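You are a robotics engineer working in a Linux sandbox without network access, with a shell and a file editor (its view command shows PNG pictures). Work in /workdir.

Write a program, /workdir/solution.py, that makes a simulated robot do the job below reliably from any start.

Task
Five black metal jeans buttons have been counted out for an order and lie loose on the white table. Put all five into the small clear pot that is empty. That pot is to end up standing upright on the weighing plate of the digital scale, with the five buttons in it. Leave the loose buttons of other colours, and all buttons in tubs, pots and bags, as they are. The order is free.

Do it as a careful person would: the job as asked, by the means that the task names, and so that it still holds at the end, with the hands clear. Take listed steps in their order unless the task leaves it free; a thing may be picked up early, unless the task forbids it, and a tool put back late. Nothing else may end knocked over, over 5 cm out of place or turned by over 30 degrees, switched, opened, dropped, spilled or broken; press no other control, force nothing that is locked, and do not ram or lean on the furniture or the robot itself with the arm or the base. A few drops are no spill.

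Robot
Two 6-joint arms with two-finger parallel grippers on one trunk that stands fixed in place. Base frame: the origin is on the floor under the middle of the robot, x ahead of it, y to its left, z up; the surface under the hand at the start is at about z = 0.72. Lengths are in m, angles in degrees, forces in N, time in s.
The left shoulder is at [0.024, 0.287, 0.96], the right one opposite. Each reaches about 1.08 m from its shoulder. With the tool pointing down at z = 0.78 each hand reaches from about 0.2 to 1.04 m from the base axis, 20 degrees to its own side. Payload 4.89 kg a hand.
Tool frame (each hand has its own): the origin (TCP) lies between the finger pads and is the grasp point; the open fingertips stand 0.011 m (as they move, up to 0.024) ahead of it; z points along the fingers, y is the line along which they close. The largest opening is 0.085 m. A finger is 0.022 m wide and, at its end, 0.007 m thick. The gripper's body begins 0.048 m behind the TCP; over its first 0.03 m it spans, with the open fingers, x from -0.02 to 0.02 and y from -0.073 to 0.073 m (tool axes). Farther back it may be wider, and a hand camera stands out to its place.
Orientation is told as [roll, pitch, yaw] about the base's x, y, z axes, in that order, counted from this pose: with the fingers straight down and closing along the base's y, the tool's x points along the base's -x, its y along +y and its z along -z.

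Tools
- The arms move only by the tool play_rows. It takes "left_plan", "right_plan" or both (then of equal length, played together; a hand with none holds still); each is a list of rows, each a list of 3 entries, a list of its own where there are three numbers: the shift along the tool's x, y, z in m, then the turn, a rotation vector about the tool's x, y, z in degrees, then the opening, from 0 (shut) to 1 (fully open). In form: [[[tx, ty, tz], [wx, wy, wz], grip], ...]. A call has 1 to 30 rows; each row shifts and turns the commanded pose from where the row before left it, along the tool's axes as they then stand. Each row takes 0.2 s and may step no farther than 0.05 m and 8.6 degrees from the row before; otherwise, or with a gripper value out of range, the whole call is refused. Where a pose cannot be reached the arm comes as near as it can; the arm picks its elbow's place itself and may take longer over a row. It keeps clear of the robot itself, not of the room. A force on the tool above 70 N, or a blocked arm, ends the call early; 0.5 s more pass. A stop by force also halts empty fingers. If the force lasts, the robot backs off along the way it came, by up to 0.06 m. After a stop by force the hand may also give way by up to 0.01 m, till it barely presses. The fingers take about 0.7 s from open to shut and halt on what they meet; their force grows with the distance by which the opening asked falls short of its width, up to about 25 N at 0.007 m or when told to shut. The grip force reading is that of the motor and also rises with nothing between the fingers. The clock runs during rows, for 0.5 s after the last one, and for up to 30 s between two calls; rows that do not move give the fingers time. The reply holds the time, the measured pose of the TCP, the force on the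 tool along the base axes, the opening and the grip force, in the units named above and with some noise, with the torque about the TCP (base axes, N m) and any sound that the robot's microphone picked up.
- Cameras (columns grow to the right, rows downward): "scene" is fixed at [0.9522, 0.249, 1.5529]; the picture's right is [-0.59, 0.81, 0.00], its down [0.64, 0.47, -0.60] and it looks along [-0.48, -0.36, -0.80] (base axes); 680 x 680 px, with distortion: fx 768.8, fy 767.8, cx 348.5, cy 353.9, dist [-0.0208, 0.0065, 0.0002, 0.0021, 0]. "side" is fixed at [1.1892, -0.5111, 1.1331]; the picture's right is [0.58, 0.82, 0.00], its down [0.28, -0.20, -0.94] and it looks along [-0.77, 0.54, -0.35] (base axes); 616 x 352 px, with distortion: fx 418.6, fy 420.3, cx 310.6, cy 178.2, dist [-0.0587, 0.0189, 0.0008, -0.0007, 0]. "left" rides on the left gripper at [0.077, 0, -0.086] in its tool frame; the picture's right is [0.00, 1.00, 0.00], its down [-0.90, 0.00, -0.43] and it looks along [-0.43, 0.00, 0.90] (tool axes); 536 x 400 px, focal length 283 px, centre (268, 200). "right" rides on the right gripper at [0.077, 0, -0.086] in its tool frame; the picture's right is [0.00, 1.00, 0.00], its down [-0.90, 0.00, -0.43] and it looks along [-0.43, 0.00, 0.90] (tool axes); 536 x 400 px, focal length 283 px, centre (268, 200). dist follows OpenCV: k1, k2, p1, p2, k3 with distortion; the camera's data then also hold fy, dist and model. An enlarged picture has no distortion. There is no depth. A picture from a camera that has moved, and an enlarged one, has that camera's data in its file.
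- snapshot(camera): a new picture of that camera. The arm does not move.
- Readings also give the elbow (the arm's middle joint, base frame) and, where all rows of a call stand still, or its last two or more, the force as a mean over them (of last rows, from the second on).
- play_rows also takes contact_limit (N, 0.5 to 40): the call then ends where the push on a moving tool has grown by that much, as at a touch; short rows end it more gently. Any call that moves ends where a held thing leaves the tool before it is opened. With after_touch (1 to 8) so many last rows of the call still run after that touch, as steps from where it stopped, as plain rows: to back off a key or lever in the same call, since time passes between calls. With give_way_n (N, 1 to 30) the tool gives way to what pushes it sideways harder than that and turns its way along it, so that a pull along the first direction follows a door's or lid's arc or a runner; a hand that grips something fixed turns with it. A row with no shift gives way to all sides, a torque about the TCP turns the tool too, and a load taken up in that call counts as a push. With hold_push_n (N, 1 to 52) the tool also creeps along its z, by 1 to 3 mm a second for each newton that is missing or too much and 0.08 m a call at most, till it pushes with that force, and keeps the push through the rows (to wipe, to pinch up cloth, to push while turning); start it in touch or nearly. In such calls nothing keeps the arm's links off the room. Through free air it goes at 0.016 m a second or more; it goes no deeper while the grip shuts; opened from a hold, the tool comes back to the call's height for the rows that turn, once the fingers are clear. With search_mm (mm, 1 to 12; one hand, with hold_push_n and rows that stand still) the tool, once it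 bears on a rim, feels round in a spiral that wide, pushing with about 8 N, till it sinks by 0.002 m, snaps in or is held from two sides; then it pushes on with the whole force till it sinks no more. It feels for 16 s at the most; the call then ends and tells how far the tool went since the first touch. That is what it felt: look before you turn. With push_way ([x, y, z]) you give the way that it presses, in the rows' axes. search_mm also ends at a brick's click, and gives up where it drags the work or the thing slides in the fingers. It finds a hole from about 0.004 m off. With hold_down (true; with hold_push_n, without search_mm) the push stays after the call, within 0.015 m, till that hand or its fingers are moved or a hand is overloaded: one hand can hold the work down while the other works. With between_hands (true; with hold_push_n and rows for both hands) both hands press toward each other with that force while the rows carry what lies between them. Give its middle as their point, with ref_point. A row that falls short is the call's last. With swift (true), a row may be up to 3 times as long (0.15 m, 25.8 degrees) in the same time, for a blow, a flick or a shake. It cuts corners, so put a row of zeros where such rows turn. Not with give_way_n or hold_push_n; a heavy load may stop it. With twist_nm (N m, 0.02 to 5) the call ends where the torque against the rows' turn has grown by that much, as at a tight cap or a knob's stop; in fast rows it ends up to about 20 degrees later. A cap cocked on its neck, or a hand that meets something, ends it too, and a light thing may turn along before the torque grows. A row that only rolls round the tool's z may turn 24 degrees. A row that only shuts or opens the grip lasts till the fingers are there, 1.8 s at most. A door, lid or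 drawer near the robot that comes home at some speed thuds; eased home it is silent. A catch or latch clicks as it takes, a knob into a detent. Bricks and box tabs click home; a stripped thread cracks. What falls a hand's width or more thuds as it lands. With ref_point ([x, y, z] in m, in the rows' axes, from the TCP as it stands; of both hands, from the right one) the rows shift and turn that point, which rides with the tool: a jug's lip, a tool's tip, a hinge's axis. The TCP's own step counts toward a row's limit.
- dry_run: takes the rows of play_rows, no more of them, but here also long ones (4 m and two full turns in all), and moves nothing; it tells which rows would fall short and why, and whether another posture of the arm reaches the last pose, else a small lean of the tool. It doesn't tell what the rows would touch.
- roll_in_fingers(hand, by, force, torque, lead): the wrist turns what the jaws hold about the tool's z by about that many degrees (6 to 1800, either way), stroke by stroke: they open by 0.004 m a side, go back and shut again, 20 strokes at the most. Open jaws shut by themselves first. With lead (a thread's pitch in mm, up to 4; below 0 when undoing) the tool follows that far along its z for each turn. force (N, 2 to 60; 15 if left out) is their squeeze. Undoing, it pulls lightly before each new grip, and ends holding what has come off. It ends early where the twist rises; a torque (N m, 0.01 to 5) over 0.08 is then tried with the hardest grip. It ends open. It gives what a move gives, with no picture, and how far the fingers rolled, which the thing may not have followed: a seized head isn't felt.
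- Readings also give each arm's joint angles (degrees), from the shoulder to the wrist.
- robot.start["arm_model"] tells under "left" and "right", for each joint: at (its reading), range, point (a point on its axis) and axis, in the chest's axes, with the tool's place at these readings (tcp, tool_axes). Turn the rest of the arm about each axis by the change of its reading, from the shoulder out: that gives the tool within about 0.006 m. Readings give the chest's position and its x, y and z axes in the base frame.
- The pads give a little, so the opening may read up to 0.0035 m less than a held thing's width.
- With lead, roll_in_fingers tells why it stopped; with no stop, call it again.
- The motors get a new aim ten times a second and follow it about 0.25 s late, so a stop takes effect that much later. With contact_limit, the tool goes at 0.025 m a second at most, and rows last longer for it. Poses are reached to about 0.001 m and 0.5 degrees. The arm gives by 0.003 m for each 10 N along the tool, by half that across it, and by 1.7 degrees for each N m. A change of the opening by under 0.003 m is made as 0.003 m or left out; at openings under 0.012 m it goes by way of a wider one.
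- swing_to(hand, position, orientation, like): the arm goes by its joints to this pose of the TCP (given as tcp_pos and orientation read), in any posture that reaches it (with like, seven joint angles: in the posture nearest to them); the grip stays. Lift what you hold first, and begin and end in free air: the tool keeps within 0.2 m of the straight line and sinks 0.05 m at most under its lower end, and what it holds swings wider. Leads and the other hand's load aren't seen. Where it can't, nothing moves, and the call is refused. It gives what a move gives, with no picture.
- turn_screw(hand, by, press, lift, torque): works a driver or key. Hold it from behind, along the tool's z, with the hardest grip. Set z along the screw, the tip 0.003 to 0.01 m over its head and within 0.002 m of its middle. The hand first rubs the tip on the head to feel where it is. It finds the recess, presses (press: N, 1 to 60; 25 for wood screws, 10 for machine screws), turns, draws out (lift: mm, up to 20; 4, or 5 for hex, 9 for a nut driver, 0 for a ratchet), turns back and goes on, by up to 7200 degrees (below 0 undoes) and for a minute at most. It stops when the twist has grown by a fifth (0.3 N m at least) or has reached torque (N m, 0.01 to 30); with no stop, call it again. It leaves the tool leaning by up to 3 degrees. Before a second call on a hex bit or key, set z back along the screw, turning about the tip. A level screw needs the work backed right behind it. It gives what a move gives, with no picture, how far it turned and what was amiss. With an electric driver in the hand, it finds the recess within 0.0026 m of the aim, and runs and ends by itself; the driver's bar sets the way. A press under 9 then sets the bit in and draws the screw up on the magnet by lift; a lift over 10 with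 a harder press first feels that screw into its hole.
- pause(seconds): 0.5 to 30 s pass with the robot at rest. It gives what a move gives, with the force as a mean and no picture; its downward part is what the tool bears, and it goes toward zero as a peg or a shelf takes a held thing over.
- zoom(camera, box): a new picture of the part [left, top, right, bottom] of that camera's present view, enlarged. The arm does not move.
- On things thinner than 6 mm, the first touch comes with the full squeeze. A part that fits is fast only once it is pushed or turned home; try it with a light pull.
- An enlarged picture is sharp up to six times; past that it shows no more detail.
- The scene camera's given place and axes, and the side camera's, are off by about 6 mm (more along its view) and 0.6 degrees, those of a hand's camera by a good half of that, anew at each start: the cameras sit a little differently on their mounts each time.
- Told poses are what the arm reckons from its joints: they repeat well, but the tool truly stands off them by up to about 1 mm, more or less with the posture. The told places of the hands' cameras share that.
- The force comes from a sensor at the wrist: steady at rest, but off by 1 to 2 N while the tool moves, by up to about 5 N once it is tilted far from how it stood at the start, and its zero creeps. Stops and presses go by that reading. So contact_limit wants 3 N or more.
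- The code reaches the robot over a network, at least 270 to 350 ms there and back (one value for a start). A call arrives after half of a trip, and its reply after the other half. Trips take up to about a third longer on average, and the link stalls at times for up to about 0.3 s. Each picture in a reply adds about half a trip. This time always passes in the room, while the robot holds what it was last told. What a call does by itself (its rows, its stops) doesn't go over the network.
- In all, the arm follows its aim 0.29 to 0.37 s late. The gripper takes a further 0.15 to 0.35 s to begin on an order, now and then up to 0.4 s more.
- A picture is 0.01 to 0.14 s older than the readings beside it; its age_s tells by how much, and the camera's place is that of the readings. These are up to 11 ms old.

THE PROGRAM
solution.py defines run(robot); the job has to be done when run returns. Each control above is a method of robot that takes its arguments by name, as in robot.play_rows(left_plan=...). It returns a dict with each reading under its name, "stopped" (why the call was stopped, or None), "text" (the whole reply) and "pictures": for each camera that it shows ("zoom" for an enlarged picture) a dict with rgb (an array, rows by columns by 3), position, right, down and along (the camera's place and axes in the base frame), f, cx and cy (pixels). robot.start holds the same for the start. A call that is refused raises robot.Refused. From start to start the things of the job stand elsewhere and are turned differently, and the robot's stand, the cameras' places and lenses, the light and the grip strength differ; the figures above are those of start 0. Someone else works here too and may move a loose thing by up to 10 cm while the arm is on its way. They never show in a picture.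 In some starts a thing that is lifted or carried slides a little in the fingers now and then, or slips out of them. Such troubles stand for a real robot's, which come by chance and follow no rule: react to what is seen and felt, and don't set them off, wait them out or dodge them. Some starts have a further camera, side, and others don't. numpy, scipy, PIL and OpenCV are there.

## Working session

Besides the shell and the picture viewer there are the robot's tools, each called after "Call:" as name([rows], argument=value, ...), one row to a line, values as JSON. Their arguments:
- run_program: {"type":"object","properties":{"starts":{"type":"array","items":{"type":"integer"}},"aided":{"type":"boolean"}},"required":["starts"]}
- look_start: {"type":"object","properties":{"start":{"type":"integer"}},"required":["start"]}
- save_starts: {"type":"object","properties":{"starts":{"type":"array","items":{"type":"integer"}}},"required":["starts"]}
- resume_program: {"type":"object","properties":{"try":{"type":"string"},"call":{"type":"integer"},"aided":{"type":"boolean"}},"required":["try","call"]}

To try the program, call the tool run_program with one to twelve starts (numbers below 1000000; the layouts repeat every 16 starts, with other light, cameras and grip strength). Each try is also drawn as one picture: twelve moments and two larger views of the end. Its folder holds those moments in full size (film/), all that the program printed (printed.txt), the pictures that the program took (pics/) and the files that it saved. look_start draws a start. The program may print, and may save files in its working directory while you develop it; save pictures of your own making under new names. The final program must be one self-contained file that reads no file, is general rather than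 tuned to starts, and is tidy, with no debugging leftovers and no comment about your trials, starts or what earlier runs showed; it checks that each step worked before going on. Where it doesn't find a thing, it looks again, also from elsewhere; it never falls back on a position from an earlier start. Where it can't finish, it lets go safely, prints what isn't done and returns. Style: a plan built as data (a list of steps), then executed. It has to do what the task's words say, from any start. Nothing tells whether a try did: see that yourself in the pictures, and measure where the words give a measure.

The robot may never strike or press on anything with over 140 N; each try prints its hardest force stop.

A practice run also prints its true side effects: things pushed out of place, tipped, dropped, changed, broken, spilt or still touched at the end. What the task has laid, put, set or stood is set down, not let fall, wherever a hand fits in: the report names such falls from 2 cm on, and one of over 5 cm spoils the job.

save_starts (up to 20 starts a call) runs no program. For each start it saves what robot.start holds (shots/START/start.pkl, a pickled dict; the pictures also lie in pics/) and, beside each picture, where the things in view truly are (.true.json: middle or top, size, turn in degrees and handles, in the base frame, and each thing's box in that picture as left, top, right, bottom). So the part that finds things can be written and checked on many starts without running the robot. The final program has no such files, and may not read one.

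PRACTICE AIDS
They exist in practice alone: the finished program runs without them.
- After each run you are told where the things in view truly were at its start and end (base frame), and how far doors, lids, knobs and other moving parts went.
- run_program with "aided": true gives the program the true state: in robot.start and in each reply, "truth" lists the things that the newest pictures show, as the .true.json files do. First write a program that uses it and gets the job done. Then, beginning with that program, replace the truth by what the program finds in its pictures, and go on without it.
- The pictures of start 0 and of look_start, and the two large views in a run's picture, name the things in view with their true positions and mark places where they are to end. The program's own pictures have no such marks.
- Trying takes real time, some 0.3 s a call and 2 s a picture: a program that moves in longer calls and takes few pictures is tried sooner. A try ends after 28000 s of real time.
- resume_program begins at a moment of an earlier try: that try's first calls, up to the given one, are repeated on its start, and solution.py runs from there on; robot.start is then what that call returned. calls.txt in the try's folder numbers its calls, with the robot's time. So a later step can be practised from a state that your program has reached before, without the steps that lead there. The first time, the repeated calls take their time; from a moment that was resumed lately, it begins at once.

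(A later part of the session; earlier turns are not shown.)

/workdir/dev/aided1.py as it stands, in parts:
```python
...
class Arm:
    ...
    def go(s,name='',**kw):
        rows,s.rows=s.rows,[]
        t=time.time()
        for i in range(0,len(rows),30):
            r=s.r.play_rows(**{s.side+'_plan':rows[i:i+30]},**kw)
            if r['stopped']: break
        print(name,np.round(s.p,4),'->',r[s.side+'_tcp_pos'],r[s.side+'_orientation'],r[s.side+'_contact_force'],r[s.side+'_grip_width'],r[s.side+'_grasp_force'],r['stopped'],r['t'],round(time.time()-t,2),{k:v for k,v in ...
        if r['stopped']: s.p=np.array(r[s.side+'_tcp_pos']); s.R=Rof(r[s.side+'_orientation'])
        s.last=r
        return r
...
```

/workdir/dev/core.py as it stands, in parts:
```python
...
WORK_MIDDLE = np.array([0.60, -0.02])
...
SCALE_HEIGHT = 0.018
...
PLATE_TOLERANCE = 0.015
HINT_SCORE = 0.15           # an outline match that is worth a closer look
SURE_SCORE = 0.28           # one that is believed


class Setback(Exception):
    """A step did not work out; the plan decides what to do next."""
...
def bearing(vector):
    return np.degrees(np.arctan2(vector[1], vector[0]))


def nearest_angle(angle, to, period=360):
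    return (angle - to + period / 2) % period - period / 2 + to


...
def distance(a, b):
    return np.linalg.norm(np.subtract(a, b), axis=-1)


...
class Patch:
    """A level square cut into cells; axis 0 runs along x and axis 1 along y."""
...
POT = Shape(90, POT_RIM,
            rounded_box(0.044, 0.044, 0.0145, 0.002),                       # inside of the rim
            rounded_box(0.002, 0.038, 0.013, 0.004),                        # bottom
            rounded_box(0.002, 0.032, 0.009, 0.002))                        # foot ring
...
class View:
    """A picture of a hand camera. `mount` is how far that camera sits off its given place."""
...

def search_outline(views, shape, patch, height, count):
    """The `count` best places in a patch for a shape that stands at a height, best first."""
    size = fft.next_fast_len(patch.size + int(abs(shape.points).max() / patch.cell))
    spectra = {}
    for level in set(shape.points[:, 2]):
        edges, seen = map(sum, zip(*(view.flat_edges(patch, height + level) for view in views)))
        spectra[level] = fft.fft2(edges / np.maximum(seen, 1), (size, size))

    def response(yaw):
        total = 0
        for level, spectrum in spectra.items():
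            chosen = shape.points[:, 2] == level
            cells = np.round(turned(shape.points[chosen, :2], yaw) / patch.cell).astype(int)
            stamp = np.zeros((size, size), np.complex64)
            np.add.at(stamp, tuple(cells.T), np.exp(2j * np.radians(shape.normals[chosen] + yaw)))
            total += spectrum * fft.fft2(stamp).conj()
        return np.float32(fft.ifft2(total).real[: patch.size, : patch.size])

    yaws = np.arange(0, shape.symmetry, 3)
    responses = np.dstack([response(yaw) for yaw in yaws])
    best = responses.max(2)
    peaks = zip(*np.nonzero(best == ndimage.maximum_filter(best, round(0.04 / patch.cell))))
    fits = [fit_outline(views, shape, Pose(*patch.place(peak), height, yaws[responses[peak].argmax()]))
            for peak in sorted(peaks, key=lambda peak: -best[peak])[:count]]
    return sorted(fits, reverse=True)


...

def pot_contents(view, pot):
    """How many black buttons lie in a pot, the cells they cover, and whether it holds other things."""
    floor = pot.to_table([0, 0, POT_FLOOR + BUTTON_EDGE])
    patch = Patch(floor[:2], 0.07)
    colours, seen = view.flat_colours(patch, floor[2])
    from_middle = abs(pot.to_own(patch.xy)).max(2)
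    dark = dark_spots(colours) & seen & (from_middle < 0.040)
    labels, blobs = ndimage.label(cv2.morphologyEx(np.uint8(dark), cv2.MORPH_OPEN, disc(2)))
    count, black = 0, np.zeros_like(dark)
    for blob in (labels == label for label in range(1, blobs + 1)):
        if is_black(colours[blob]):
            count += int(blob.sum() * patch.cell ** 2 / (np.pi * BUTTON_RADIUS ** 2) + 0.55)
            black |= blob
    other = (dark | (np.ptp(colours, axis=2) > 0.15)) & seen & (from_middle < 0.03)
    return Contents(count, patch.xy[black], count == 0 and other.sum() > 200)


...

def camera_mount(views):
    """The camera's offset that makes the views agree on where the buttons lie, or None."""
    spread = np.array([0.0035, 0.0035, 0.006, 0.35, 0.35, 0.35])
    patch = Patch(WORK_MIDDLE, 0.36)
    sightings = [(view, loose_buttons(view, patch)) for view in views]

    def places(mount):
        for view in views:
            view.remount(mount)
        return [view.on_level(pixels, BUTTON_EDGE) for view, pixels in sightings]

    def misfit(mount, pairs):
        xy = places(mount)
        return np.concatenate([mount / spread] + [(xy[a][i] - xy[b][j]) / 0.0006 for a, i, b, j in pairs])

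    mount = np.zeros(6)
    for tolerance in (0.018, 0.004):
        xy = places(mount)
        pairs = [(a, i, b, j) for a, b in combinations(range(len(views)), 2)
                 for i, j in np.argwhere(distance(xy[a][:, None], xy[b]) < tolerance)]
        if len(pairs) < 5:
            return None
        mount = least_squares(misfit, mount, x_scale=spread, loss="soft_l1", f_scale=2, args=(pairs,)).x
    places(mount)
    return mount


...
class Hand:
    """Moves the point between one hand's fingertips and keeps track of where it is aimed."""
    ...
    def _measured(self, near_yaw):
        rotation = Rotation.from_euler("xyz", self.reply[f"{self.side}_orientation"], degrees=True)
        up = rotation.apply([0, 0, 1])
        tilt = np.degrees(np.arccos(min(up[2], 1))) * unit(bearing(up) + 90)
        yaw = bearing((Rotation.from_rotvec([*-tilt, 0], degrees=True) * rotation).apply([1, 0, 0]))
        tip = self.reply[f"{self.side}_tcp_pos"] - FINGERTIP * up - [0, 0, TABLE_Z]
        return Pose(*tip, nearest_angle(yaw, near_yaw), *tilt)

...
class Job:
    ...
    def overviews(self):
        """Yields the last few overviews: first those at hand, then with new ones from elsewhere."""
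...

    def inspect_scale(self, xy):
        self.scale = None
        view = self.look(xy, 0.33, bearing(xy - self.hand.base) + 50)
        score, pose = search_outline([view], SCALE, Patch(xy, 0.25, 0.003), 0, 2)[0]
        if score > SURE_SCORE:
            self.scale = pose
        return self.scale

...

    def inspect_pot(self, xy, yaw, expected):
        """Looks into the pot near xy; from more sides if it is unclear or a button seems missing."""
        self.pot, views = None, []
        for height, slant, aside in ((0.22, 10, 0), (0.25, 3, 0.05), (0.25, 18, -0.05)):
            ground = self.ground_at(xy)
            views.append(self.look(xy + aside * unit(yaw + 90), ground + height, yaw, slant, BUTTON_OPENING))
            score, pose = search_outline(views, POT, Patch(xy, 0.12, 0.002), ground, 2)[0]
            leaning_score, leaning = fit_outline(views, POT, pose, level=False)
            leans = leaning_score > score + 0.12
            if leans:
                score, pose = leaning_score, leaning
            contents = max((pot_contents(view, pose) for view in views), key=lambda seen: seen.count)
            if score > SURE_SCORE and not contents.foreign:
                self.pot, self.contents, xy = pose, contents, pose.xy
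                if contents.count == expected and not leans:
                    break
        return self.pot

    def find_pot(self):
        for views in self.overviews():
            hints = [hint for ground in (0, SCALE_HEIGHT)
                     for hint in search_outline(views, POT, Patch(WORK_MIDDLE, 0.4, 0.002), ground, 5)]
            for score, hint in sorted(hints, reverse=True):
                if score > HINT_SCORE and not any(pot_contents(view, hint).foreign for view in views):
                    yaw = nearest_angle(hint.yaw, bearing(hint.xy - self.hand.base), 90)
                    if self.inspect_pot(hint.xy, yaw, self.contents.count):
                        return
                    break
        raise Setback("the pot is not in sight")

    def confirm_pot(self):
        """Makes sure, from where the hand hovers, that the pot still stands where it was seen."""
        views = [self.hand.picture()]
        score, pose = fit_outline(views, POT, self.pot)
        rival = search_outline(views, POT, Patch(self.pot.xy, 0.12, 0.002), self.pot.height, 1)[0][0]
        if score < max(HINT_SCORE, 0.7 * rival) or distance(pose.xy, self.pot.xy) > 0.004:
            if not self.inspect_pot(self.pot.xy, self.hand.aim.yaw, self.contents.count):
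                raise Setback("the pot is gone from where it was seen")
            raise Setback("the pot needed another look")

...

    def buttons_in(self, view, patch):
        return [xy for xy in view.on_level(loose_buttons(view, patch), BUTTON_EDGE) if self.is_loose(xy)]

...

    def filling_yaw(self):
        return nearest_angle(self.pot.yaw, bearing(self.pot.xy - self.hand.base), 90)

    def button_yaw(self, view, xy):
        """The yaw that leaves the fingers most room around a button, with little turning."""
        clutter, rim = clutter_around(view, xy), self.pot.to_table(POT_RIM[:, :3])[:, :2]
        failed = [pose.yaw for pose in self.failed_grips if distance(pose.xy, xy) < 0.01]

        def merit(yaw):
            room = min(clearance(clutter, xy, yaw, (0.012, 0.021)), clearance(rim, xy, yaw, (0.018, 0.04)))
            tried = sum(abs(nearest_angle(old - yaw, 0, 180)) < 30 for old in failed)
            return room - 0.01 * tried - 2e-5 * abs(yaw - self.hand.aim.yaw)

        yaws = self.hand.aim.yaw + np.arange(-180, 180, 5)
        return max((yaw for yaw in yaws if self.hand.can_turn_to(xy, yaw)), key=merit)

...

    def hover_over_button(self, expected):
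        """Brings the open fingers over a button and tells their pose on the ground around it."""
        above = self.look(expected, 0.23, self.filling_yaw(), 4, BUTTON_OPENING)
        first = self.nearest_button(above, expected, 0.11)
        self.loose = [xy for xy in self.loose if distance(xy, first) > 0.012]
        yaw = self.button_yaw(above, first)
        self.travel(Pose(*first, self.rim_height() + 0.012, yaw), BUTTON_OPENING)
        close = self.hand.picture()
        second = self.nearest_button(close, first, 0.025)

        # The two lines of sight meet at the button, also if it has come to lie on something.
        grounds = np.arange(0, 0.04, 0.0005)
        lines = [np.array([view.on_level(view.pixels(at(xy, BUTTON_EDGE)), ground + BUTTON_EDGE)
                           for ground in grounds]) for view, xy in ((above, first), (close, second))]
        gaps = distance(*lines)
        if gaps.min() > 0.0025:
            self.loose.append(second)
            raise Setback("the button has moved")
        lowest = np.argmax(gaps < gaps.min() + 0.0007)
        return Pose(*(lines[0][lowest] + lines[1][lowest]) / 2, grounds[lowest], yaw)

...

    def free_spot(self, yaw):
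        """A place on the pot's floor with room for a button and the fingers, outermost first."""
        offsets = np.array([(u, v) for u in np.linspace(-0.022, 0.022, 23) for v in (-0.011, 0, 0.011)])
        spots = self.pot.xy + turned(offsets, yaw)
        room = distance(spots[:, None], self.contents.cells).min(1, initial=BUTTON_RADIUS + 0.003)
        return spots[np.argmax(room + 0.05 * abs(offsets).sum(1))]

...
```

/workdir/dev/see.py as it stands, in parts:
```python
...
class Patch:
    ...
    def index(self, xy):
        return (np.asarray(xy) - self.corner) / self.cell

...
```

```bash
cd /workdir; python3 - <<'E'
s=open('dev/core.py').read()
s=s.replace('''HINT_SCORE = 0.15           # an outline match that is worth a closer look
SURE_SCORE = 0.28           # one that is believed
''','''HINT_SCORE = 0.15           # an outline match that is worth a closer look
POT_SCORE = 0.28            # those that are believed
SCALE_SCORE = 0.45
''')
s=s.replace('''        if score > SURE_SCORE:
            self.scale = pose''','''        if score > SCALE_SCORE:
            self.scale = pose''')
s=s.replace("if score > SURE_SCORE and not contents.foreign:","if score > POT_SCORE and not contents.foreign:")
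old=s[s.index("    def find_pot(self):"):s.index("    def confirm_pot(self):")]
new='''    def find_pot(self):
        """Takes a closer look at one likely place after each overview, those tried least first."""
        tried = []

        def promise(hint):
            score, pose = hint
            return score - distance(pose.xy, WORK_MIDDLE) - 0.3 * sum(distance(pose.xy, xy) < 0.03 for xy in tried)

        for views in self.overviews():
            hints = [(score, pose) for ground in (0, SCALE_HEIGHT)
                     for score, pose in search_outline(views, POT, Patch(WORK_MIDDLE, 0.4, 0.002), ground, 5)
                     if score > HINT_SCORE and not any(pot_contents(view, pose).foreign for view in views)]
            if hints:
                pose = max(hints, key=promise)[1]
                tried.append(pose.xy)
                if self.inspect_pot(pose.xy, self.along_side(pose), self.contents.count):
                    return
        raise Setback("the pot is not in sight")

'''
s=s.replace(old,new)
s=s.replace('''    def filling_yaw(self):
        return nearest_angle(self.pot.yaw, bearing(self.pot.xy - self.hand.base), 90)
''','''    def along_side(self, thing):
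        """The yaw along a side of a square thing that suits the wrist best."""
        return nearest_angle(thing.yaw, bearing(thing.xy - self.hand.base), 90)
''')
s=s.replace("self.filling_yaw()","self.along_side(self.pot)")
open('dev/core.py','w').write(s)
E
cat > dev/debug.py <<'E'


# ======== development harness
import time as _time, pickle as _pickle, traceback as _tb
np.set_printoptions(precision=4, suppress=True, linewidth=200)
_LOG = open("debug.txt", "w"); _PICS = []; _T = [0.0]
def _log(*a):
    _LOG.write(f"[{_T[0]:6.1f}] " + " ".join(str(x) for x in a) + "\n"); _LOG.flush()
def _fmt(x):
    if isinstance(x, Pose): return "P(%.4f %.4f %.4f %.1f %.1f %.1f)" % tuple(x)
    if isinstance(x, Contents): return f"C({x.count},{len(x.cells)},{x.foreign})"
    if isinstance(x, View): return f"V{x.n}"
    if isinstance(x, Shape): return "POT" if x is POT else "SCALE"
    if isinstance(x, (Patch, Job, Hand)): return ""
    if isinstance(x, (list, tuple)): return "[" + " ".join(_fmt(y) for y in x) + "]"
    if isinstance(x, (float, np.floating)): return "%.4f" % x
    if isinstance(x, np.ndarray): return str(x.round(4).tolist()) if x.size < 30 else f"arr{x.shape}"
    return str(x)
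def _wrap(owner, name):
    f = owner[name] if isinstance(owner, dict) else getattr(owner, name)
    def g(*a, **k):
        try: r = f(*a, **k)
        except Exception as e:
            _log(name, _fmt(a), k or "", "RAISED", repr(e)); raise
        _log(name, _fmt(a), k or "", "->", _fmt(r)); return r
    if isinstance(owner, dict): owner[name] = g
    else: setattr(owner, name, g)
for _n in ("search_outline", "pot_contents", "camera_mount"): _wrap(globals(), _n)
for _n in ("lower",): _wrap(Hand, _n)
for _n in ("inspect_pot", "inspect_scale", "confirm_pot", "buttons_in", "button_yaw", "hover_over_button", "free_spot"):
    if hasattr(Job, _n): _wrap(Job, _n)
_fo = fit_outline
def fit_outline(views, shape, guess, level=True):
    r = _fo(views, shape, guess, level)
    if not level: _log("fit_free", _fmt(views), _fmt(r))
    return r
_vi = View.__init__
def _vinit(self, picture, mount):
    _vi(self, picture, mount); self.n = len(_PICS); _PICS.append(picture); _log("picture", self.n)
View.__init__ = _vinit
_pl = Hand._play
def _play(self, rows, **o):
    r = _pl(self, rows, **o); R = self.reply; s = self.side; _T[0] = R.get("t", _T[0])
    _log("  play", s[0], len(rows), o or "", "to", _fmt(rows[-1][1]), "got", _fmt(self._measured(self.aim.yaw)), "w %.4f/%.4f" % (self.width, self.opening), "F", R[s + "_contact_force"], R["stopped"] or "",
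         *[l for l in R["text"].splitlines() if "sound" in l or "heard" in l])
    return r
Hand._play = _play
_print = print
def print(*a):
    _log("##", *a)
    if "done" != str(a[0])[-4:]: _print(f"[{_T[0]:.0f}]", *a)
_run = run
def run(robot):
    try: _run(robot)
    except Exception: _print(_tb.format_exc())
    finally: _pickle.dump(_PICS, open("pics.pkl", "wb"))
E
cat > dev/mk.sh <<'E'
#!/bin/sh
cd /workdir; cat dev/core.py dev/debug.py > solution.py; python3 -m py_compile solution.py && echo ok
E
chmod +x dev/mk.sh; dev/mk.sh
```

```text
ok
```

Call:
run_program(starts=[0,1,6,7])

```text
start 0: the program ran to its end; ended at 182 s after 102 calls; force stops 0; side effects: none; picture: runs/007_start0/film.png
truly, at the start (base frame, m): 17 mm jeans button middle [0.452, -0.036, 0.724], turned 148.0 degrees; weighing pot middle [0.574, -0.128, 0.742], turned -176.0 degrees; 17 mm jeans button middle [0.58, 0.008, 0.724], turned -17.0 degrees; 17 mm jeans button middle [0.424, -0.167, 0.724], turned -175.0 degrees; 17 mm jeans button middle [0.578, -0.028, 0.724], turned 96.0 degrees; 17 mm jeans button middle [0.545, 0.102, 0.724], turned -90.0 degrees; digital scale pan top [0.797, 0.001, 0.738], turned 86.0 degrees; small parcel middle [0.64, 0.12, 0.737], turned 94.0 degrees; folded cloth middle [0.537, -0.338, 0.722], its own corners [[0.662, -0.456, 0.721], [0.662, -0.213, 0.721], [0.596, -0.212, 0.722], [0.586, -0.464, 0.721]], 61% lying open; big tub lid middle [0.488, 0.24, 0.725], turned 90.0 degrees; marker cap middle [0.615, 0.26, 0.73], turned 80.0 degrees; marker pen middle [0.664, 0.253, 0.729], turned 80.0 degrees; sorting pot middle [0.755, 0.175, 0.742], turned 84.0 degrees; 20 mm bronze jeans button middle [0.737, 0.164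, 0.727], turned -150.0 degrees; 20 mm bronze jeans button middle [0.737, 0.186, 0.727], turned -98.0 degrees; 13 mm shank button middle [0.65, -0.01, 0.723], turned 140.0 degrees
truly, at the end (base frame, m): 17 mm jeans button middle [0.819, -0.013, 0.745], turned 139.0 degrees; weighing pot middle [0.797, 0.0, 0.76], turned 176.0 degrees; 17 mm jeans button middle [0.777, 0.013, 0.745], turned -24.0 degrees; 17 mm jeans button middle [0.821, 0.009, 0.745], turned 177.0 degrees; 17 mm jeans button middle [0.775, -0.009, 0.745], turned 22.0 degrees; 17 mm jeans button middle [0.794, -0.011, 0.745], turned -6.0 degrees; digital scale pan top [0.797, 0.001, 0.738], turned 86.0 degrees; folded cloth middle [0.537, -0.338, 0.722], its own corners [[0.662, -0.456, 0.721], [0.662, -0.213, 0.721], [0.596, -0.212, 0.722], [0.586, -0.464, 0.721]], 61% lying open; packing slip middle [0.62, 0.345, 0.72], its own corners [[0.657, 0.293, 0.72], [0.657, 0.397, 0.72], [0.583, 0.397, 0.72], [0.583, 0.293, 0.72]], 100% lying open; 14 mm shank button middle [0.677, -0.451, 0.743], turned -45.0 degrees; big tub lid middle [0.488, 0.24, 0.725], turned 90.0 degrees; 17 mm jeans button middle [0.679, -0.441, 0.737], turned 156.0 degrees; 17 mm bronze jeans button middle [0.686, -0.412, 0.739], turned -36.0 degrees; 14 mm shank button middle [0.685, -0.425, 0.738], turned -57.0 degrees; 14 mm shank button middle [0.675, -0.387, 0.73], turned -76.0 degrees; 17 mm jeans button middle [0.691, -0.437, 0.742], turned 170.0 degrees
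truly, parts that move: digital scale tare button slides from 0 (shut) to 2 (open) mm: -0 at the start, -0 to -0 on the way, -0 at the end
[182] The job is done.

start 1: the program ran to its end; ended at 220 s after 121 calls; force stops 0; side effects: none; picture: runs/007_start1/film.png
truly, at the start (base frame, m): 17 mm jeans button middle [0.423, -0.137, 0.724], turned -103.0 degrees; weighing pot middle [0.54, -0.067, 0.742], turned 3.0 degrees; 17 mm jeans button middle [0.562, 0.064, 0.724], turned 66.0 degrees; 17 mm jeans button middle [0.414, -0.041, 0.724], turned -57.0 degrees; 17 mm jeans button middle [0.565, 0.015, 0.724], turned 108.0 degrees; 17 mm jeans button middle [0.625, 0.014, 0.724], turned 131.0 degrees; digital scale pan top [0.797, 0.001, 0.738], turned 86.0 degrees; marker pen middle [0.664, 0.253, 0.729], turned 80.0 degrees; marker cap middle [0.615, 0.26, 0.73], turned 80.0 degrees; sorting pot middle [0.755, 0.175, 0.742], turned 84.0 degrees; packing slip middle [0.62, 0.345, 0.72], its own corners [[0.657, 0.293, 0.72], [0.657, 0.397, 0.72], [0.583, 0.397, 0.72], [0.583, 0.293, 0.72]], 100% lying open; small parcel middle [0.64, 0.12, 0.737], turned 94.0 degrees; 20 mm bronze jeans button middle [0.737, 0.186, 0.727], turned -98.0 degrees; 20 mm bronze jeans button middle [0.737, 0.164, 0.727], turned -150.0 degrees; 20 mm bronze jeans button middle [0.755, 0.175, 0.727], turned 104.0 degrees; ink pad middle [0.75, 0.345, 0.728], turned 90.0 degrees
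truly, at the end (base frame, m): 17 mm jeans button middle [0.819, -0.01, 0.745], turned -123.0 degrees; weighing pot middle [0.798, 0.003, 0.76], turned -4.0 degrees; 17 mm jeans button middle [0.8, -0.01, 0.745], turned 116.0 degrees; 17 mm jeans button middle [0.821, 0.011, 0.745], turned -65.0 degrees; 17 mm jeans button middle [0.776, -0.008, 0.745], turned 33.0 degrees; 17 mm jeans button middle [0.779, 0.014, 0.745], turned -158.0 degrees; digital scale pan top [0.797, 0.001, 0.738], turned 86.0 degrees; folded cloth middle [0.537, -0.338, 0.722], its own corners [[0.662, -0.456, 0.721], [0.662, -0.213, 0.721], [0.596, -0.212, 0.722], [0.586, -0.464, 0.721]], 61% lying open; packing slip middle [0.62, 0.345, 0.72], its own corners [[0.657, 0.293, 0.72], [0.657, 0.397, 0.72], [0.583, 0.397, 0.72], [0.583, 0.293, 0.72]], 100% lying open; 14 mm shank button middle [0.677, -0.451, 0.743], turned -45.0 degrees; big tub lid middle [0.488, 0.24, 0.725], turned 90.0 degrees; 17 mm jeans button middle [0.679, -0.441, 0.737], turned 156.0 degrees; 17 mm bronze jeans button middle [0.686, -0.412, 0.739], turned -36.0 degrees; 14 mm shank button middle [0.685, -0.425, 0.738], turned -57.0 degrees; 17 mm jeans button middle [0.691, -0.437, 0.742], turned 170.0 degrees; 14 mm shank button middle [0.675, -0.387, 0.73], turned -76.0 degrees
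truly, parts that move: digital scale tare button slides from 0 (shut) to 2 (open) mm: -0 at the start, -0 to -0 on the way, -0 at the end
[44] put button 1 into the pot: the pot needed another look
[101] put button 3 into the pot: what the hand held has slipped out
[219] The job is done.

start 6: the program ran to its end; ended at 163 s after 90 calls; force stops 0; side effects: none; picture: runs/007_start6/film.png
truly, at the start (base frame, m): 17 mm jeans button middle [0.471, -0.031, 0.724], turned 138.0 degrees; weighing pot middle [0.653, -0.128, 0.742], turned 144.0 degrees; 17 mm jeans button middle [0.717, 0.021, 0.724], turned 167.0 degrees; 17 mm jeans button middle [0.502, -0.154, 0.724], turned 20.0 degrees; 17 mm jeans button middle [0.506, -0.19, 0.724], turned -118.0 degrees; 17 mm jeans button middle [0.646, -0.01, 0.724], turned -7.0 degrees; digital scale pan top [0.847, 0.001, 0.738], turned 86.0 degrees; 17 mm bronze jeans button middle [0.736, -0.412, 0.739], turned -36.0 degrees; 14 mm shank button middle [0.727, -0.451, 0.743], turned -45.0 degrees; 14 mm shank button middle [0.735, -0.425, 0.738], turned -57.0 degrees; big button tub middle [0.786, -0.381, 0.764], turned 88.0 degrees; 14 mm shank button middle [0.748, -0.42, 0.741], turned -63.0 degrees; 17 mm jeans button middle [0.741, -0.437, 0.742], turned 170.0 degrees; 17 mm jeans button middle [0.729, -0.441, 0.737], turned 156.0 degrees; 14 mm shank button middle [0.74, -0.399, 0.735], turned 100.0 degrees; 20 mm copper jeans button middle [0.742, -0.387, 0.733], turned -21.0 degrees
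truly, at the end (base frame, m): 17 mm jeans button middle [0.643, -0.122, 0.727], turned 137.0 degrees; weighing pot middle [0.653, -0.128, 0.742], turned 144.0 degrees; 17 mm jeans button middle [0.675, -0.116, 0.727], turned -166.0 degrees; 17 mm jeans button middle [0.631, -0.138, 0.727], turned -8.0 degrees; 17 mm jeans button middle [0.656, -0.103, 0.727], turned -158.0 degrees; 17 mm jeans button middle [0.65, -0.151, 0.727], turned -7.0 degrees; digital scale pan top [0.847, 0.001, 0.738], turned 86.0 degrees; folded cloth middle [0.587, -0.338, 0.722], its own corners [[0.712, -0.456, 0.721], [0.712, -0.213, 0.721], [0.646, -0.212, 0.722], [0.636, -0.464, 0.721]], 61% lying open; big tub lid middle [0.538, 0.24, 0.725], turned 90.0 degrees; packing slip middle [0.67, 0.345, 0.72], its own corners [[0.707, 0.293, 0.72], [0.707, 0.397, 0.72], [0.633, 0.397, 0.72], [0.633, 0.293, 0.72]], 100% lying open; 14 mm shank button middle [0.727, -0.451, 0.743], turned -45.0 degrees; 17 mm jeans button middle [0.729, -0.441, 0.737], turned 156.0 degrees; marker cap middle [0.665, 0.26, 0.73], turned 80.0 degrees; 17 mm bronze jeans button middle [0.736, -0.412, 0.739], turned -36.0 degrees; 14 mm shank button middle [0.735, -0.425, 0.738], turned -57.0 degrees; 14 mm shank button middle [0.725, -0.387, 0.73], turned -76.0 degrees
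truly, parts that move: digital scale tare button slides from 0 (shut) to 2 (open) mm: -0 at the start, -0 to -0 on the way, -0 at the end
[16] find the scale: the hand did not get there (out of reach)
[18] find the scale: the hand did not get there (out of reach)
[20] find the scale: the hand did not get there (out of reach)
[22] find the scale: the hand did not get there (out of reach)
[162] Not done: find the scale; stand the pot on the weighing plate

start 7: the program ran to its end; ended at 166 s after 90 calls; force stops 0; side effects: none; picture: runs/007_start7/film.png
truly, at the start (base frame, m): 17 mm jeans button middle [0.514, 0.076, 0.724], turned -138.0 degrees; weighing pot middle [0.653, -0.088, 0.742], turned -87.0 degrees; 17 mm jeans button middle [0.531, 0.119, 0.724], turned 63.0 degrees; 17 mm jeans button middle [0.564, -0.131, 0.724], turned 5.0 degrees; 17 mm jeans button middle [0.742, -0.086, 0.724], turned 28.0 degrees; 17 mm jeans button middle [0.621, 0.075, 0.724], turned -112.0 degrees; digital scale pan top [0.897, 0.051, 0.738], turned 86.0 degrees; big tub lid middle [0.588, 0.29, 0.725], turned 90.0 degrees; marker cap middle [0.715, 0.31, 0.73], turned 80.0 degrees; folded cloth middle [0.637, -0.288, 0.722], its own corners [[0.762, -0.406, 0.721], [0.762, -0.163, 0.721], [0.696, -0.162, 0.722], [0.686, -0.414, 0.721]], 61% lying open; small parcel middle [0.74, 0.17, 0.737], turned 94.0 degrees; marker pen middle [0.764, 0.303, 0.729], turned 80.0 degrees; packing slip middle [0.72, 0.395, 0.72], its own corners [[0.757, 0.343, 0.72], [0.757, 0.447, 0.72], [0.683, 0.447, 0.72], [0.683, 0.343, 0.72]], 100% lying open; 20 mm bronze jeans button middle [0.837, 0.236, 0.727], turned -98.0 degrees; pot lid middle [0.355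, 0.27, 0.725], turned 90.0 degrees; 20 mm bronze jeans button middle [0.837, 0.214, 0.727], turned -150.0 degrees
truly, at the end (base frame, m): 17 mm jeans button middle [0.675, -0.075, 0.727], turned -137.0 degrees; weighing pot middle [0.653, -0.088, 0.742], turned -87.0 degrees; 17 mm jeans button middle [0.653, -0.1, 0.727], turned 64.0 degrees; 17 mm jeans button middle [0.63, -0.079, 0.727], turned 85.0 degrees; 17 mm jeans button middle [0.632, -0.101, 0.727], turned 28.0 degrees; 17 mm jeans button middle [0.676, -0.097, 0.727], turned -114.0 degrees; digital scale pan top [0.897, 0.051, 0.738], turned 86.0 degrees; big tub lid middle [0.588, 0.29, 0.725], turned 90.0 degrees; pot lid middle [0.355, 0.27, 0.725], turned 90.0 degrees; folded cloth middle [0.637, -0.288, 0.722], its own corners [[0.762, -0.406, 0.721], [0.762, -0.163, 0.721], [0.696, -0.162, 0.722], [0.686, -0.414, 0.721]], 61% lying open; packing slip middle [0.72, 0.395, 0.72], its own corners [[0.757, 0.343, 0.72], [0.757, 0.447, 0.72], [0.683, 0.447, 0.72], [0.683, 0.343, 0.72]], 100% lying open; marker cap middle [0.715, 0.31, 0.73], turned 80.0 degrees; folded cloth middle [0.638, -0.61, 0.721], its own corners [[0.539, -0.791, 0.721], [0.549, -0.438, 0.721], [0.554, -0.444, 0.722], [0.545, -0.788, 0.722]], 54% lying open; 17 mm jeans button middle [0.779, -0.391, 0.737], turned 156.0 degrees; 17 mm jeans button middle [0.781, -0.413, 0.737], turned -53.0 degrees; 17 mm bronze jeans button middle [0.786, -0.362, 0.739], turned -36.0 degrees
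truly, parts that move: digital scale tare button slides from 0 (shut) to 2 (open) mm: -0 at the start, -0 to -0 on the way, -0 at the end
[16] find the scale: the hand did not get there (out of reach)
[18] find the scale: the hand did not get there (out of reach)
[20] find the scale: the hand did not get there (out of reach)
[22] find the scale: the hand did not get there (out of reach)
[166] Not done: find the scale; stand the pot on the weighing plate
```

```bash
cd /workdir; head -40 runs/007_start6/debug.txt | cut -c1-260; cat runs/007_start1/debug.txt | cut -c1-250 | sed -n 15,75p
```

```text
[   2.1]   play l 6  to P(0.4800 0.4199 0.2800 0.0 0.0 0.0) got P(0.4797 0.4204 0.2795 0.0 -0.3 0.0) w 0.0852/0.0850 F [0.1, 0.3, -0.4] 
[   2.1] ## move the idle hand aside: done
[   4.9]   play r 9  to P(0.5850 -0.0130 0.3300 -25.0 0.0 0.0) got P(0.5841 -0.0135 0.3301 -25.1 -0.4 -0.1) w 0.0852/0.0850 F [0.1, -0.4, 0.8] 
[   4.9] picture 0
[   9.2]   play r 14  to P(0.6586 -0.0365 0.3300 85.0 0.0 0.0) got P(0.6586 -0.0367 0.3306 84.9 0.0 0.3) w 0.0852/0.0850 F [-0.3, 0.1, 0.0] 
[   9.2] picture 1
[  11.5]   play r 4  to P(0.6056 -0.0104 0.2000 60.0 0.0 0.0) got P(0.6066 -0.0099 0.2000 59.9 0.1 0.0) w 0.0852/0.0850 F [0.0, -0.9, 0.1] 
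[  11.5] picture 2
[  11.5] camera_mount [[V0 V1 V2]]  -> [0.001, 0.0027, 0.0034, -0.235, -0.0089, 0.0025]
[  11.5] ## calibrate the hand camera: done
[  11.5] search_outline [[V0 V1 V2] SCALE  0 2]  -> [[0.6983 P(0.8661 -0.0005 0.0000 355.9 0.0 0.0)] [0.2980 P(0.5426 0.2351 0.0000 269.6 0.0 0.0)]]
[  16.1]   play r 6  to P(0.8676 0.0062 0.2200 77.5 0.0 0.0) got P(0.8439 0.0046 0.2175 76.2 0.4 -0.3) w 0.0852/0.0850 F [-0.4, -0.2, 0.5] 
[  16.1] inspect_scale [ [0.8661, -0.0005]]  RAISED Setback('the hand did not get there (out of reach)')
[  16.1] ## find the scale: the hand did not get there (out of reach)
[  16.1] search_outline [[V0 V1 V2] SCALE  0 2]  -> [[0.6983 P(0.8661 -0.0005 0.0000 355.9 0.0 0.0)] [0.2980 P(0.5426 0.2351 0.0000 269.6 0.0 0.0)]]
[  18.0]   play r 1  to P(0.8676 0.0062 0.2200 77.5 0.0 0.0) got P(0.8452 0.0044 0.2178 76.2 0.4 -0.4) w 0.0852/0.0850 F [-0.2, -0.6, 0.1] 
[  18.0] inspect_scale [ [0.8661, -0.0005]]  RAISED Setback('the hand did not get there (out of reach)')
[  18.0] ## find the scale: the hand did not get there (out of reach)
[  18.0] search_outline [[V0 V1 V2] SCALE  0 2]  -> [[0.6983 P(0.8661 -0.0005 0.0000 355.9 0.0 0.0)] [0.2980 P(0.5426 0.2351 0.0000 269.6 0.0 0.0)]]
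[  20.0]   play r 1  to P(0.8676 0.0062 0.2200 77.5 0.0 0.0) got P(0.8456 0.0048 0.2175 76.2 0.5 -0.4) w 0.0852/0.0850 F [-0.7, -0.3, 0.1] 
[  20.0] inspect_scale [ [0.8661, -0.0005]]  RAISED Setback('the hand did not get there (out of reach)')
[  20.0] ## find the scale: the hand did not get there (out of reach)
[  20.0] search_outline [[V0 V1 V2] SCALE  0 2]  -> [[0.6983 P(0.8661 -0.0005 0.0000 355.9 0.0 0.0)] [0.2980 P(0.5426 0.2351 0.0000 269.6 0.0 0.0)]]
[  22.1]   play r 1  to P(0.8676 0.0062 0.2200 77.5 0.0 0.0) got P(0.8475 0.0033 0.2175 76.2 0.6 -0.7) w 0.0852/0.0850 F [0.4, 0.1, 0.5] 
[  22.1] inspect_scale [ [0.8661, -0.0005]]  RAISED Setback('the hand did not get there (out of reach)')
[  22.1] ## find the scale: the hand did not get there (out of reach)
[  22.1] search_outline [[V0 V1 V2] POT  0 5]  -> [[0.7121 P(0.6520 -0.1287 0.0000 54.7 0.0 0.0)] [0.5612 P(0.8058 0.1756 0.0000 83.5 0.0 0.0)] [0.5404 P(0.3175 0.2121 0.0000 1.2 0.0 0.0)] [0.5359 P(0.9272 0.1644 0.0000 8.4 0.0 0.0)] [0.2700 P(0.7523 0.3001 0.
[  22.1] pot_contents [V0 P(0.6520 -0.1287 0.0000 54.7 0.0 0.0)]  -> C(0,0,False)
[  22.1] pot_contents [V1 P(0.6520 -0.1287 0.0000 54.7 0.0 0.0)]  -> C(0,0,False)
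[  22.1] pot_contents [V2 P(0.6520 -0.1287 0.0000 54.7 0.0 0.0)]  -> C(0,0,False)
[  22.1] pot_contents [V0 P(0.8058 0.1756 0.0000 83.5 0.0 0.0)]  -> C(0,0,True)
[  22.1] pot_contents [V0 P(0.3175 0.2121 0.0000 1.2 0.0 0.0)]  -> C(0,0,False)
[  22.1] pot_contents [V1 P(0.3175 0.2121 0.0000 1.2 0.0 0.0)]  -> C(0,0,True)
[  22.1] pot_contents [V0 P(0.9272 0.1644 0.0000 8.4 0.0 0.0)]  -> C(0,0,True)
[  22.1] pot_contents [V0 P(0.7523 0.3001 0.0000 3.8 0.0 0.0)]  -> C(0,0,False)
[  22.1] pot_contents [V1 P(0.7523 0.3001 0.0000 3.8 0.0 0.0)]  -> C(0,0,False)
[  22.1] pot_contents [V2 P(0.7523 0.3001 0.0000 3.8 0.0 0.0)]  -> C(1,187,False)
[  22.1] search_outline [[V0 V1 V2] POT  0.0180 5]  -> [[0.6053 P(0.6482 -0.1240 0.0180 54.0 0.0 0.0)] [0.5381 P(0.3318 0.1990 0.0180 0.6 0.0 0.0)] [0.3894 P(0.7961 0.1632 0.0180 86.2 0.0 0.0)] [0.3669 P(0.9095 0.1535 0.0180 11.4 0.0 0.0)] [0.2596 P(0.8303 0.3
[  22.1] pot_contents [V0 P(0.6482 -0.1240 0.0180 54.0 0.0 0.0)]  -> C(0,0,False)
[  22.1] pot_contents [V1 P(0.6482 -0.1240 0.0180 54.0 0.0 0.0)]  -> C(0,0,False)
[  15.7] inspect_scale [ [0.8132, 0.0011]]  -> P(0.8150 -0.0013 0.0000 357.2 0.0 0.0)
[  15.7] ## find the scale: done
[  15.7] search_outline [[V0 V1 V2] POT  0 5]  -> [[0.5309 P(0.7546 0.1741 0.0000 84.4 0.0 0.0)] [0.4530 P(0.8717 0.1636 0.0000 8.4 0.0 0.0)] [0.4236 P(0.2895 0.1897 0.0000 -0.0 0.0 0.0)] [0.3883 P(0.5426 -0.0664 0.0000 2.4 0.0 0.0)] [0.2226 P(0.7091
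[  15.7] pot_contents [V0 P(0.7546 0.1741 0.0000 84.4 0.0 0.0)]  -> C(0,0,True)
[  15.7] pot_contents [V0 P(0.8717 0.1636 0.0000 8.4 0.0 0.0)]  -> C(0,0,True)
[  15.7] pot_contents [V0 P(0.2895 0.1897 0.0000 -0.0 0.0 0.0)]  -> C(0,0,False)
[  15.7] pot_contents [V1 P(0.2895 0.1897 0.0000 -0.0 0.0 0.0)]  -> C(0,0,True)
[  15.7] pot_contents [V0 P(0.5426 -0.0664 0.0000 2.4 0.0 0.0)]  -> C(0,0,False)
[  15.7] pot_contents [V1 P(0.5426 -0.0664 0.0000 2.4 0.0 0.0)]  -> C(0,0,False)
[  15.7] pot_contents [V2 P(0.5426 -0.0664 0.0000 2.4 0.0 0.0)]  -> C(0,0,False)
[  15.7] pot_contents [V0 P(0.7091 0.3084 0.0000 84.4 0.0 0.0)]  -> C(0,0,False)
[  15.7] pot_contents [V1 P(0.7091 0.3084 0.0000 84.4 0.0 0.0)]  -> C(0,52,False)
[  15.7] pot_contents [V2 P(0.7091 0.3084 0.0000 84.4 0.0 0.0)]  -> C(0,0,False)
[  15.7] search_outline [[V0 V1 V2] POT  0.0180 5]  -> [[0.4535 P(0.9544 0.0946 0.0180 0.1 0.0 0.0)] [0.4343 P(0.9600 0.1887 0.0180 0.3 0.0 0.0)] [0.4091 P(0.3057 0.1769 0.0180 0.5 0.0 0.0)] [0.3802 P(0.7472 0.1632 0.0180 84.7 0.0 0.0)] [0.3782 P(0.9
[  15.7] pot_contents [V0 P(0.9544 0.0946 0.0180 0.1 0.0 0.0)]  -> C(0,0,False)
[  15.7] pot_contents [V1 P(0.9544 0.0946 0.0180 0.1 0.0 0.0)]  -> C(0,0,False)
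[  15.7] pot_contents [V2 P(0.9544 0.0946 0.0180 0.1 0.0 0.0)]  -> C(0,0,False)
[  15.7] pot_contents [V0 P(0.9600 0.1887 0.0180 0.3 0.0 0.0)]  -> C(0,0,False)
[  15.7] pot_contents [V1 P(0.9600 0.1887 0.0180 0.3 0.0 0.0)]  -> C(0,0,False)
[  15.7] pot_contents [V2 P(0.9600 0.1887 0.0180 0.3 0.0 0.0)]  -> C(0,0,False)
[  15.7] pot_contents [V0 P(0.3057 0.1769 0.0180 0.5 0.0 0.0)]  -> C(0,0,False)
[  15.7] pot_contents [V1 P(0.3057 0.1769 0.0180 0.5 0.0 0.0)]  -> C(0,0,True)
[  15.7] pot_contents [V0 P(0.7472 0.1632 0.0180 84.7 0.0 0.0)]  -> C(0,0,True)
[  15.7] pot_contents [V0 P(0.9635 -0.2055 0.0180 90.1 0.0 0.0)]  -> C(0,0,False)
[  15.7] pot_contents [V1 P(0.9635 -0.2055 0.0180 90.1 0.0 0.0)]  -> C(0,0,False)
[  15.7] pot_contents [V2 P(0.9635 -0.2055 0.0180 90.1 0.0 0.0)]  -> C(0,0,False)
[  21.4]   play r 10  to P(0.5808 -0.0648 0.1100 2.4 0.0 0.0) got P(0.5808 -0.0645 0.1100 2.4 -0.1 -0.4) w 0.0239/0.0240 F [0.7, -0.4, -0.4] 
[  21.4] picture 4
[  21.4] search_outline [[V4] POT  0.0000 2]  -> [[0.4104 P(0.5420 -0.0688 0.0000 2.8 0.0 0.0)] [0.0135 P(0.5265 -0.1366 0.0000 -0.0 0.0 0.0)]]
[  21.4] fit_free [V4] [0.4917 P(0.5426 -0.0673 -0.0053 3.1 1.3 -0.4)]
[  21.4] pot_contents [V4 P(0.5420 -0.0688 0.0000 2.8 0.0 0.0)]  -> C(0,0,False)
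[  21.4] inspect_pot [ [0.5426, -0.0664] 2.3695 0]  -> P(0.5420 -0.0688 0.0000 2.8 0.0 0.0)
[  21.4] ## find the pot: done
[  21.4] buttons_in [ V0 ]  -> [[0.4169, -0.0417] [0.4265, -0.1364] [0.5631, 0.063] [0.5664, 0.0145] [0.6258, 0.0138]]
[  21.4] buttons_in [ V1 ]  -> [[0.4169, -0.0415] [0.4264, -0.1365] [0.5632, 0.0633] [0.5664, 0.0146] [0.6257, 0.014]]
[  21.4] buttons_in [ V2 ]  -> [[0.5632, 0.063] [0.5663, 0.0146] [0.6255, 0.0139]]
[  21.4] ## find button 1: done
[  25.0]   play r 3  to P(0.6272 0.0176 0.1200 2.8 0.0 0.0) got P(0.6269 0.0184 0.1192 2.5 -0.0 0.2) w 0.0239/0.0240 F [-0.5, -0.5, 0.0] 
[  25.0] picture 5
[  25.0] buttons_in [ V5 ]  -> [[0.5637, 0.0622] [0.5668, 0.0141] [0.6258, 0.0134]]
[  25.0] button_yaw [ V5 [0.5668, 0.0141]]  -> 72.7065
[  28.5]   play r 9  to P(0.5668 0.0141 0.0570 72.7 0.0 0.0) got P(0.5669 0.0140 0.0571 72.8 0.0 0.1) w 0.0239/0.0240 F [0.0, -0.4, 0.0] 
[  28.5] picture 6
[  28.5] buttons_in [ V6 ]  -> [[0.5659, 0.0143] [0.6245, 0.0135]]
[  28.5] hover_over_button [ [0.5664, 0.0145]]  -> P(0.5664 0.0142 0.0000 72.7 0.0 0.0)
[  33.2]   play r 16 {'contact_limit': 4.0} to P(0.5664 0.0142 -0.0040 72.7 0.0 0.0) got P(0.5672 0.0141 -0.0004 72.7 0.0 0.1) w 0.0239/0.0240 F [-0.1, -0.1, 0.9] stopped in row 16 (right hand): the force on the tool changed by as much as was asked; 
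[  33.2] lower [ P(0.5664 0.0142 0.0000 72.7 0.0 0.0) 0.0040]  -> True
[  34.4]   play r 1  to P(0.5664 0.0142 0.0038 72.7 0.0 0.0) got P(0.5671 0.0144 0.0037 72.7 0.0 0.1) w 0.0239/0.0240 F [0.1, -0.3, -0.4] 
[  36.2]   play r 1  to P(0.5667 0.0143 0.0038 72.7 0.0 0.0) got P(0.5672 0.0144 0.0037 72.7 0.0 0.1) w 0.0068/0.0000 F [0.1, -0.3, -0.1] 
[  37.8]   play r 3  to P(0.5669 0.0143 0.0532 72.7 0.0 0.1) got P(0.5670 0.0140 0.0529 72.7 0.0 0.1) w 0.0068/0.0000 F [0.0, -0.1, -0.3] 
[  37.8] ## pick up button 1: done
[  37.8] free_spot [ 2.8441]  -> [0.5206, -0.0808]
[  40.7]   play r 9  to P(0.5206 -0.0808 0.0532 2.8 0.0 0.0) got P(0.5207 -0.0811 0.0531 2.9 0.0 -0.3) w 0.0068/0.0000 F [0.2, 0.2, 0.0] 
[  40.7] picture 7
[  40.7] search_outline [[V7] POT  0.0000 1]  -> [[0.1401 P(0.5668 -0.1247 0.0000 0.8 0.0 0.0)]]
[  42.5]   play r 1  to P(0.5206 -0.0809 0.0730 2.9 0.0 -0.1) got P(0.5203 -0.0811 0.0727 3.0 -0.1 -0.2) w 0.0068/0.0000 F [0.0, -0.6, -0.4] 
[  43.9]   play r 2  to P(0.5802 -0.0669 0.1100 2.9 0.0 0.0) got P(0.5800 -0.0672 0.1103 3.0 -0.1 -0.2) w 0.0068/0.0000 F [-0.4, -0.3, -0.3] 
[  43.9] picture 8
[  43.9] search_outline [[V8] POT  0.0000 2]  -> [[0.3821 P(0.6239 -0.0678 0.0000 5.8 0.0 0.0)] [0.0392 P(0.5336 -0.1367 0.0000 6.0 0.0 0.0)]]
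[  43.9] fit_free [V8] [0.4419 P(0.6282 -0.0667 -0.0052 6.1 1.5 -3.4)]
[  43.9] pot_contents [V8 P(0.6239 -0.0678 0.0000 5.8 0.0 0.0)]  -> C(0,0,False)
```

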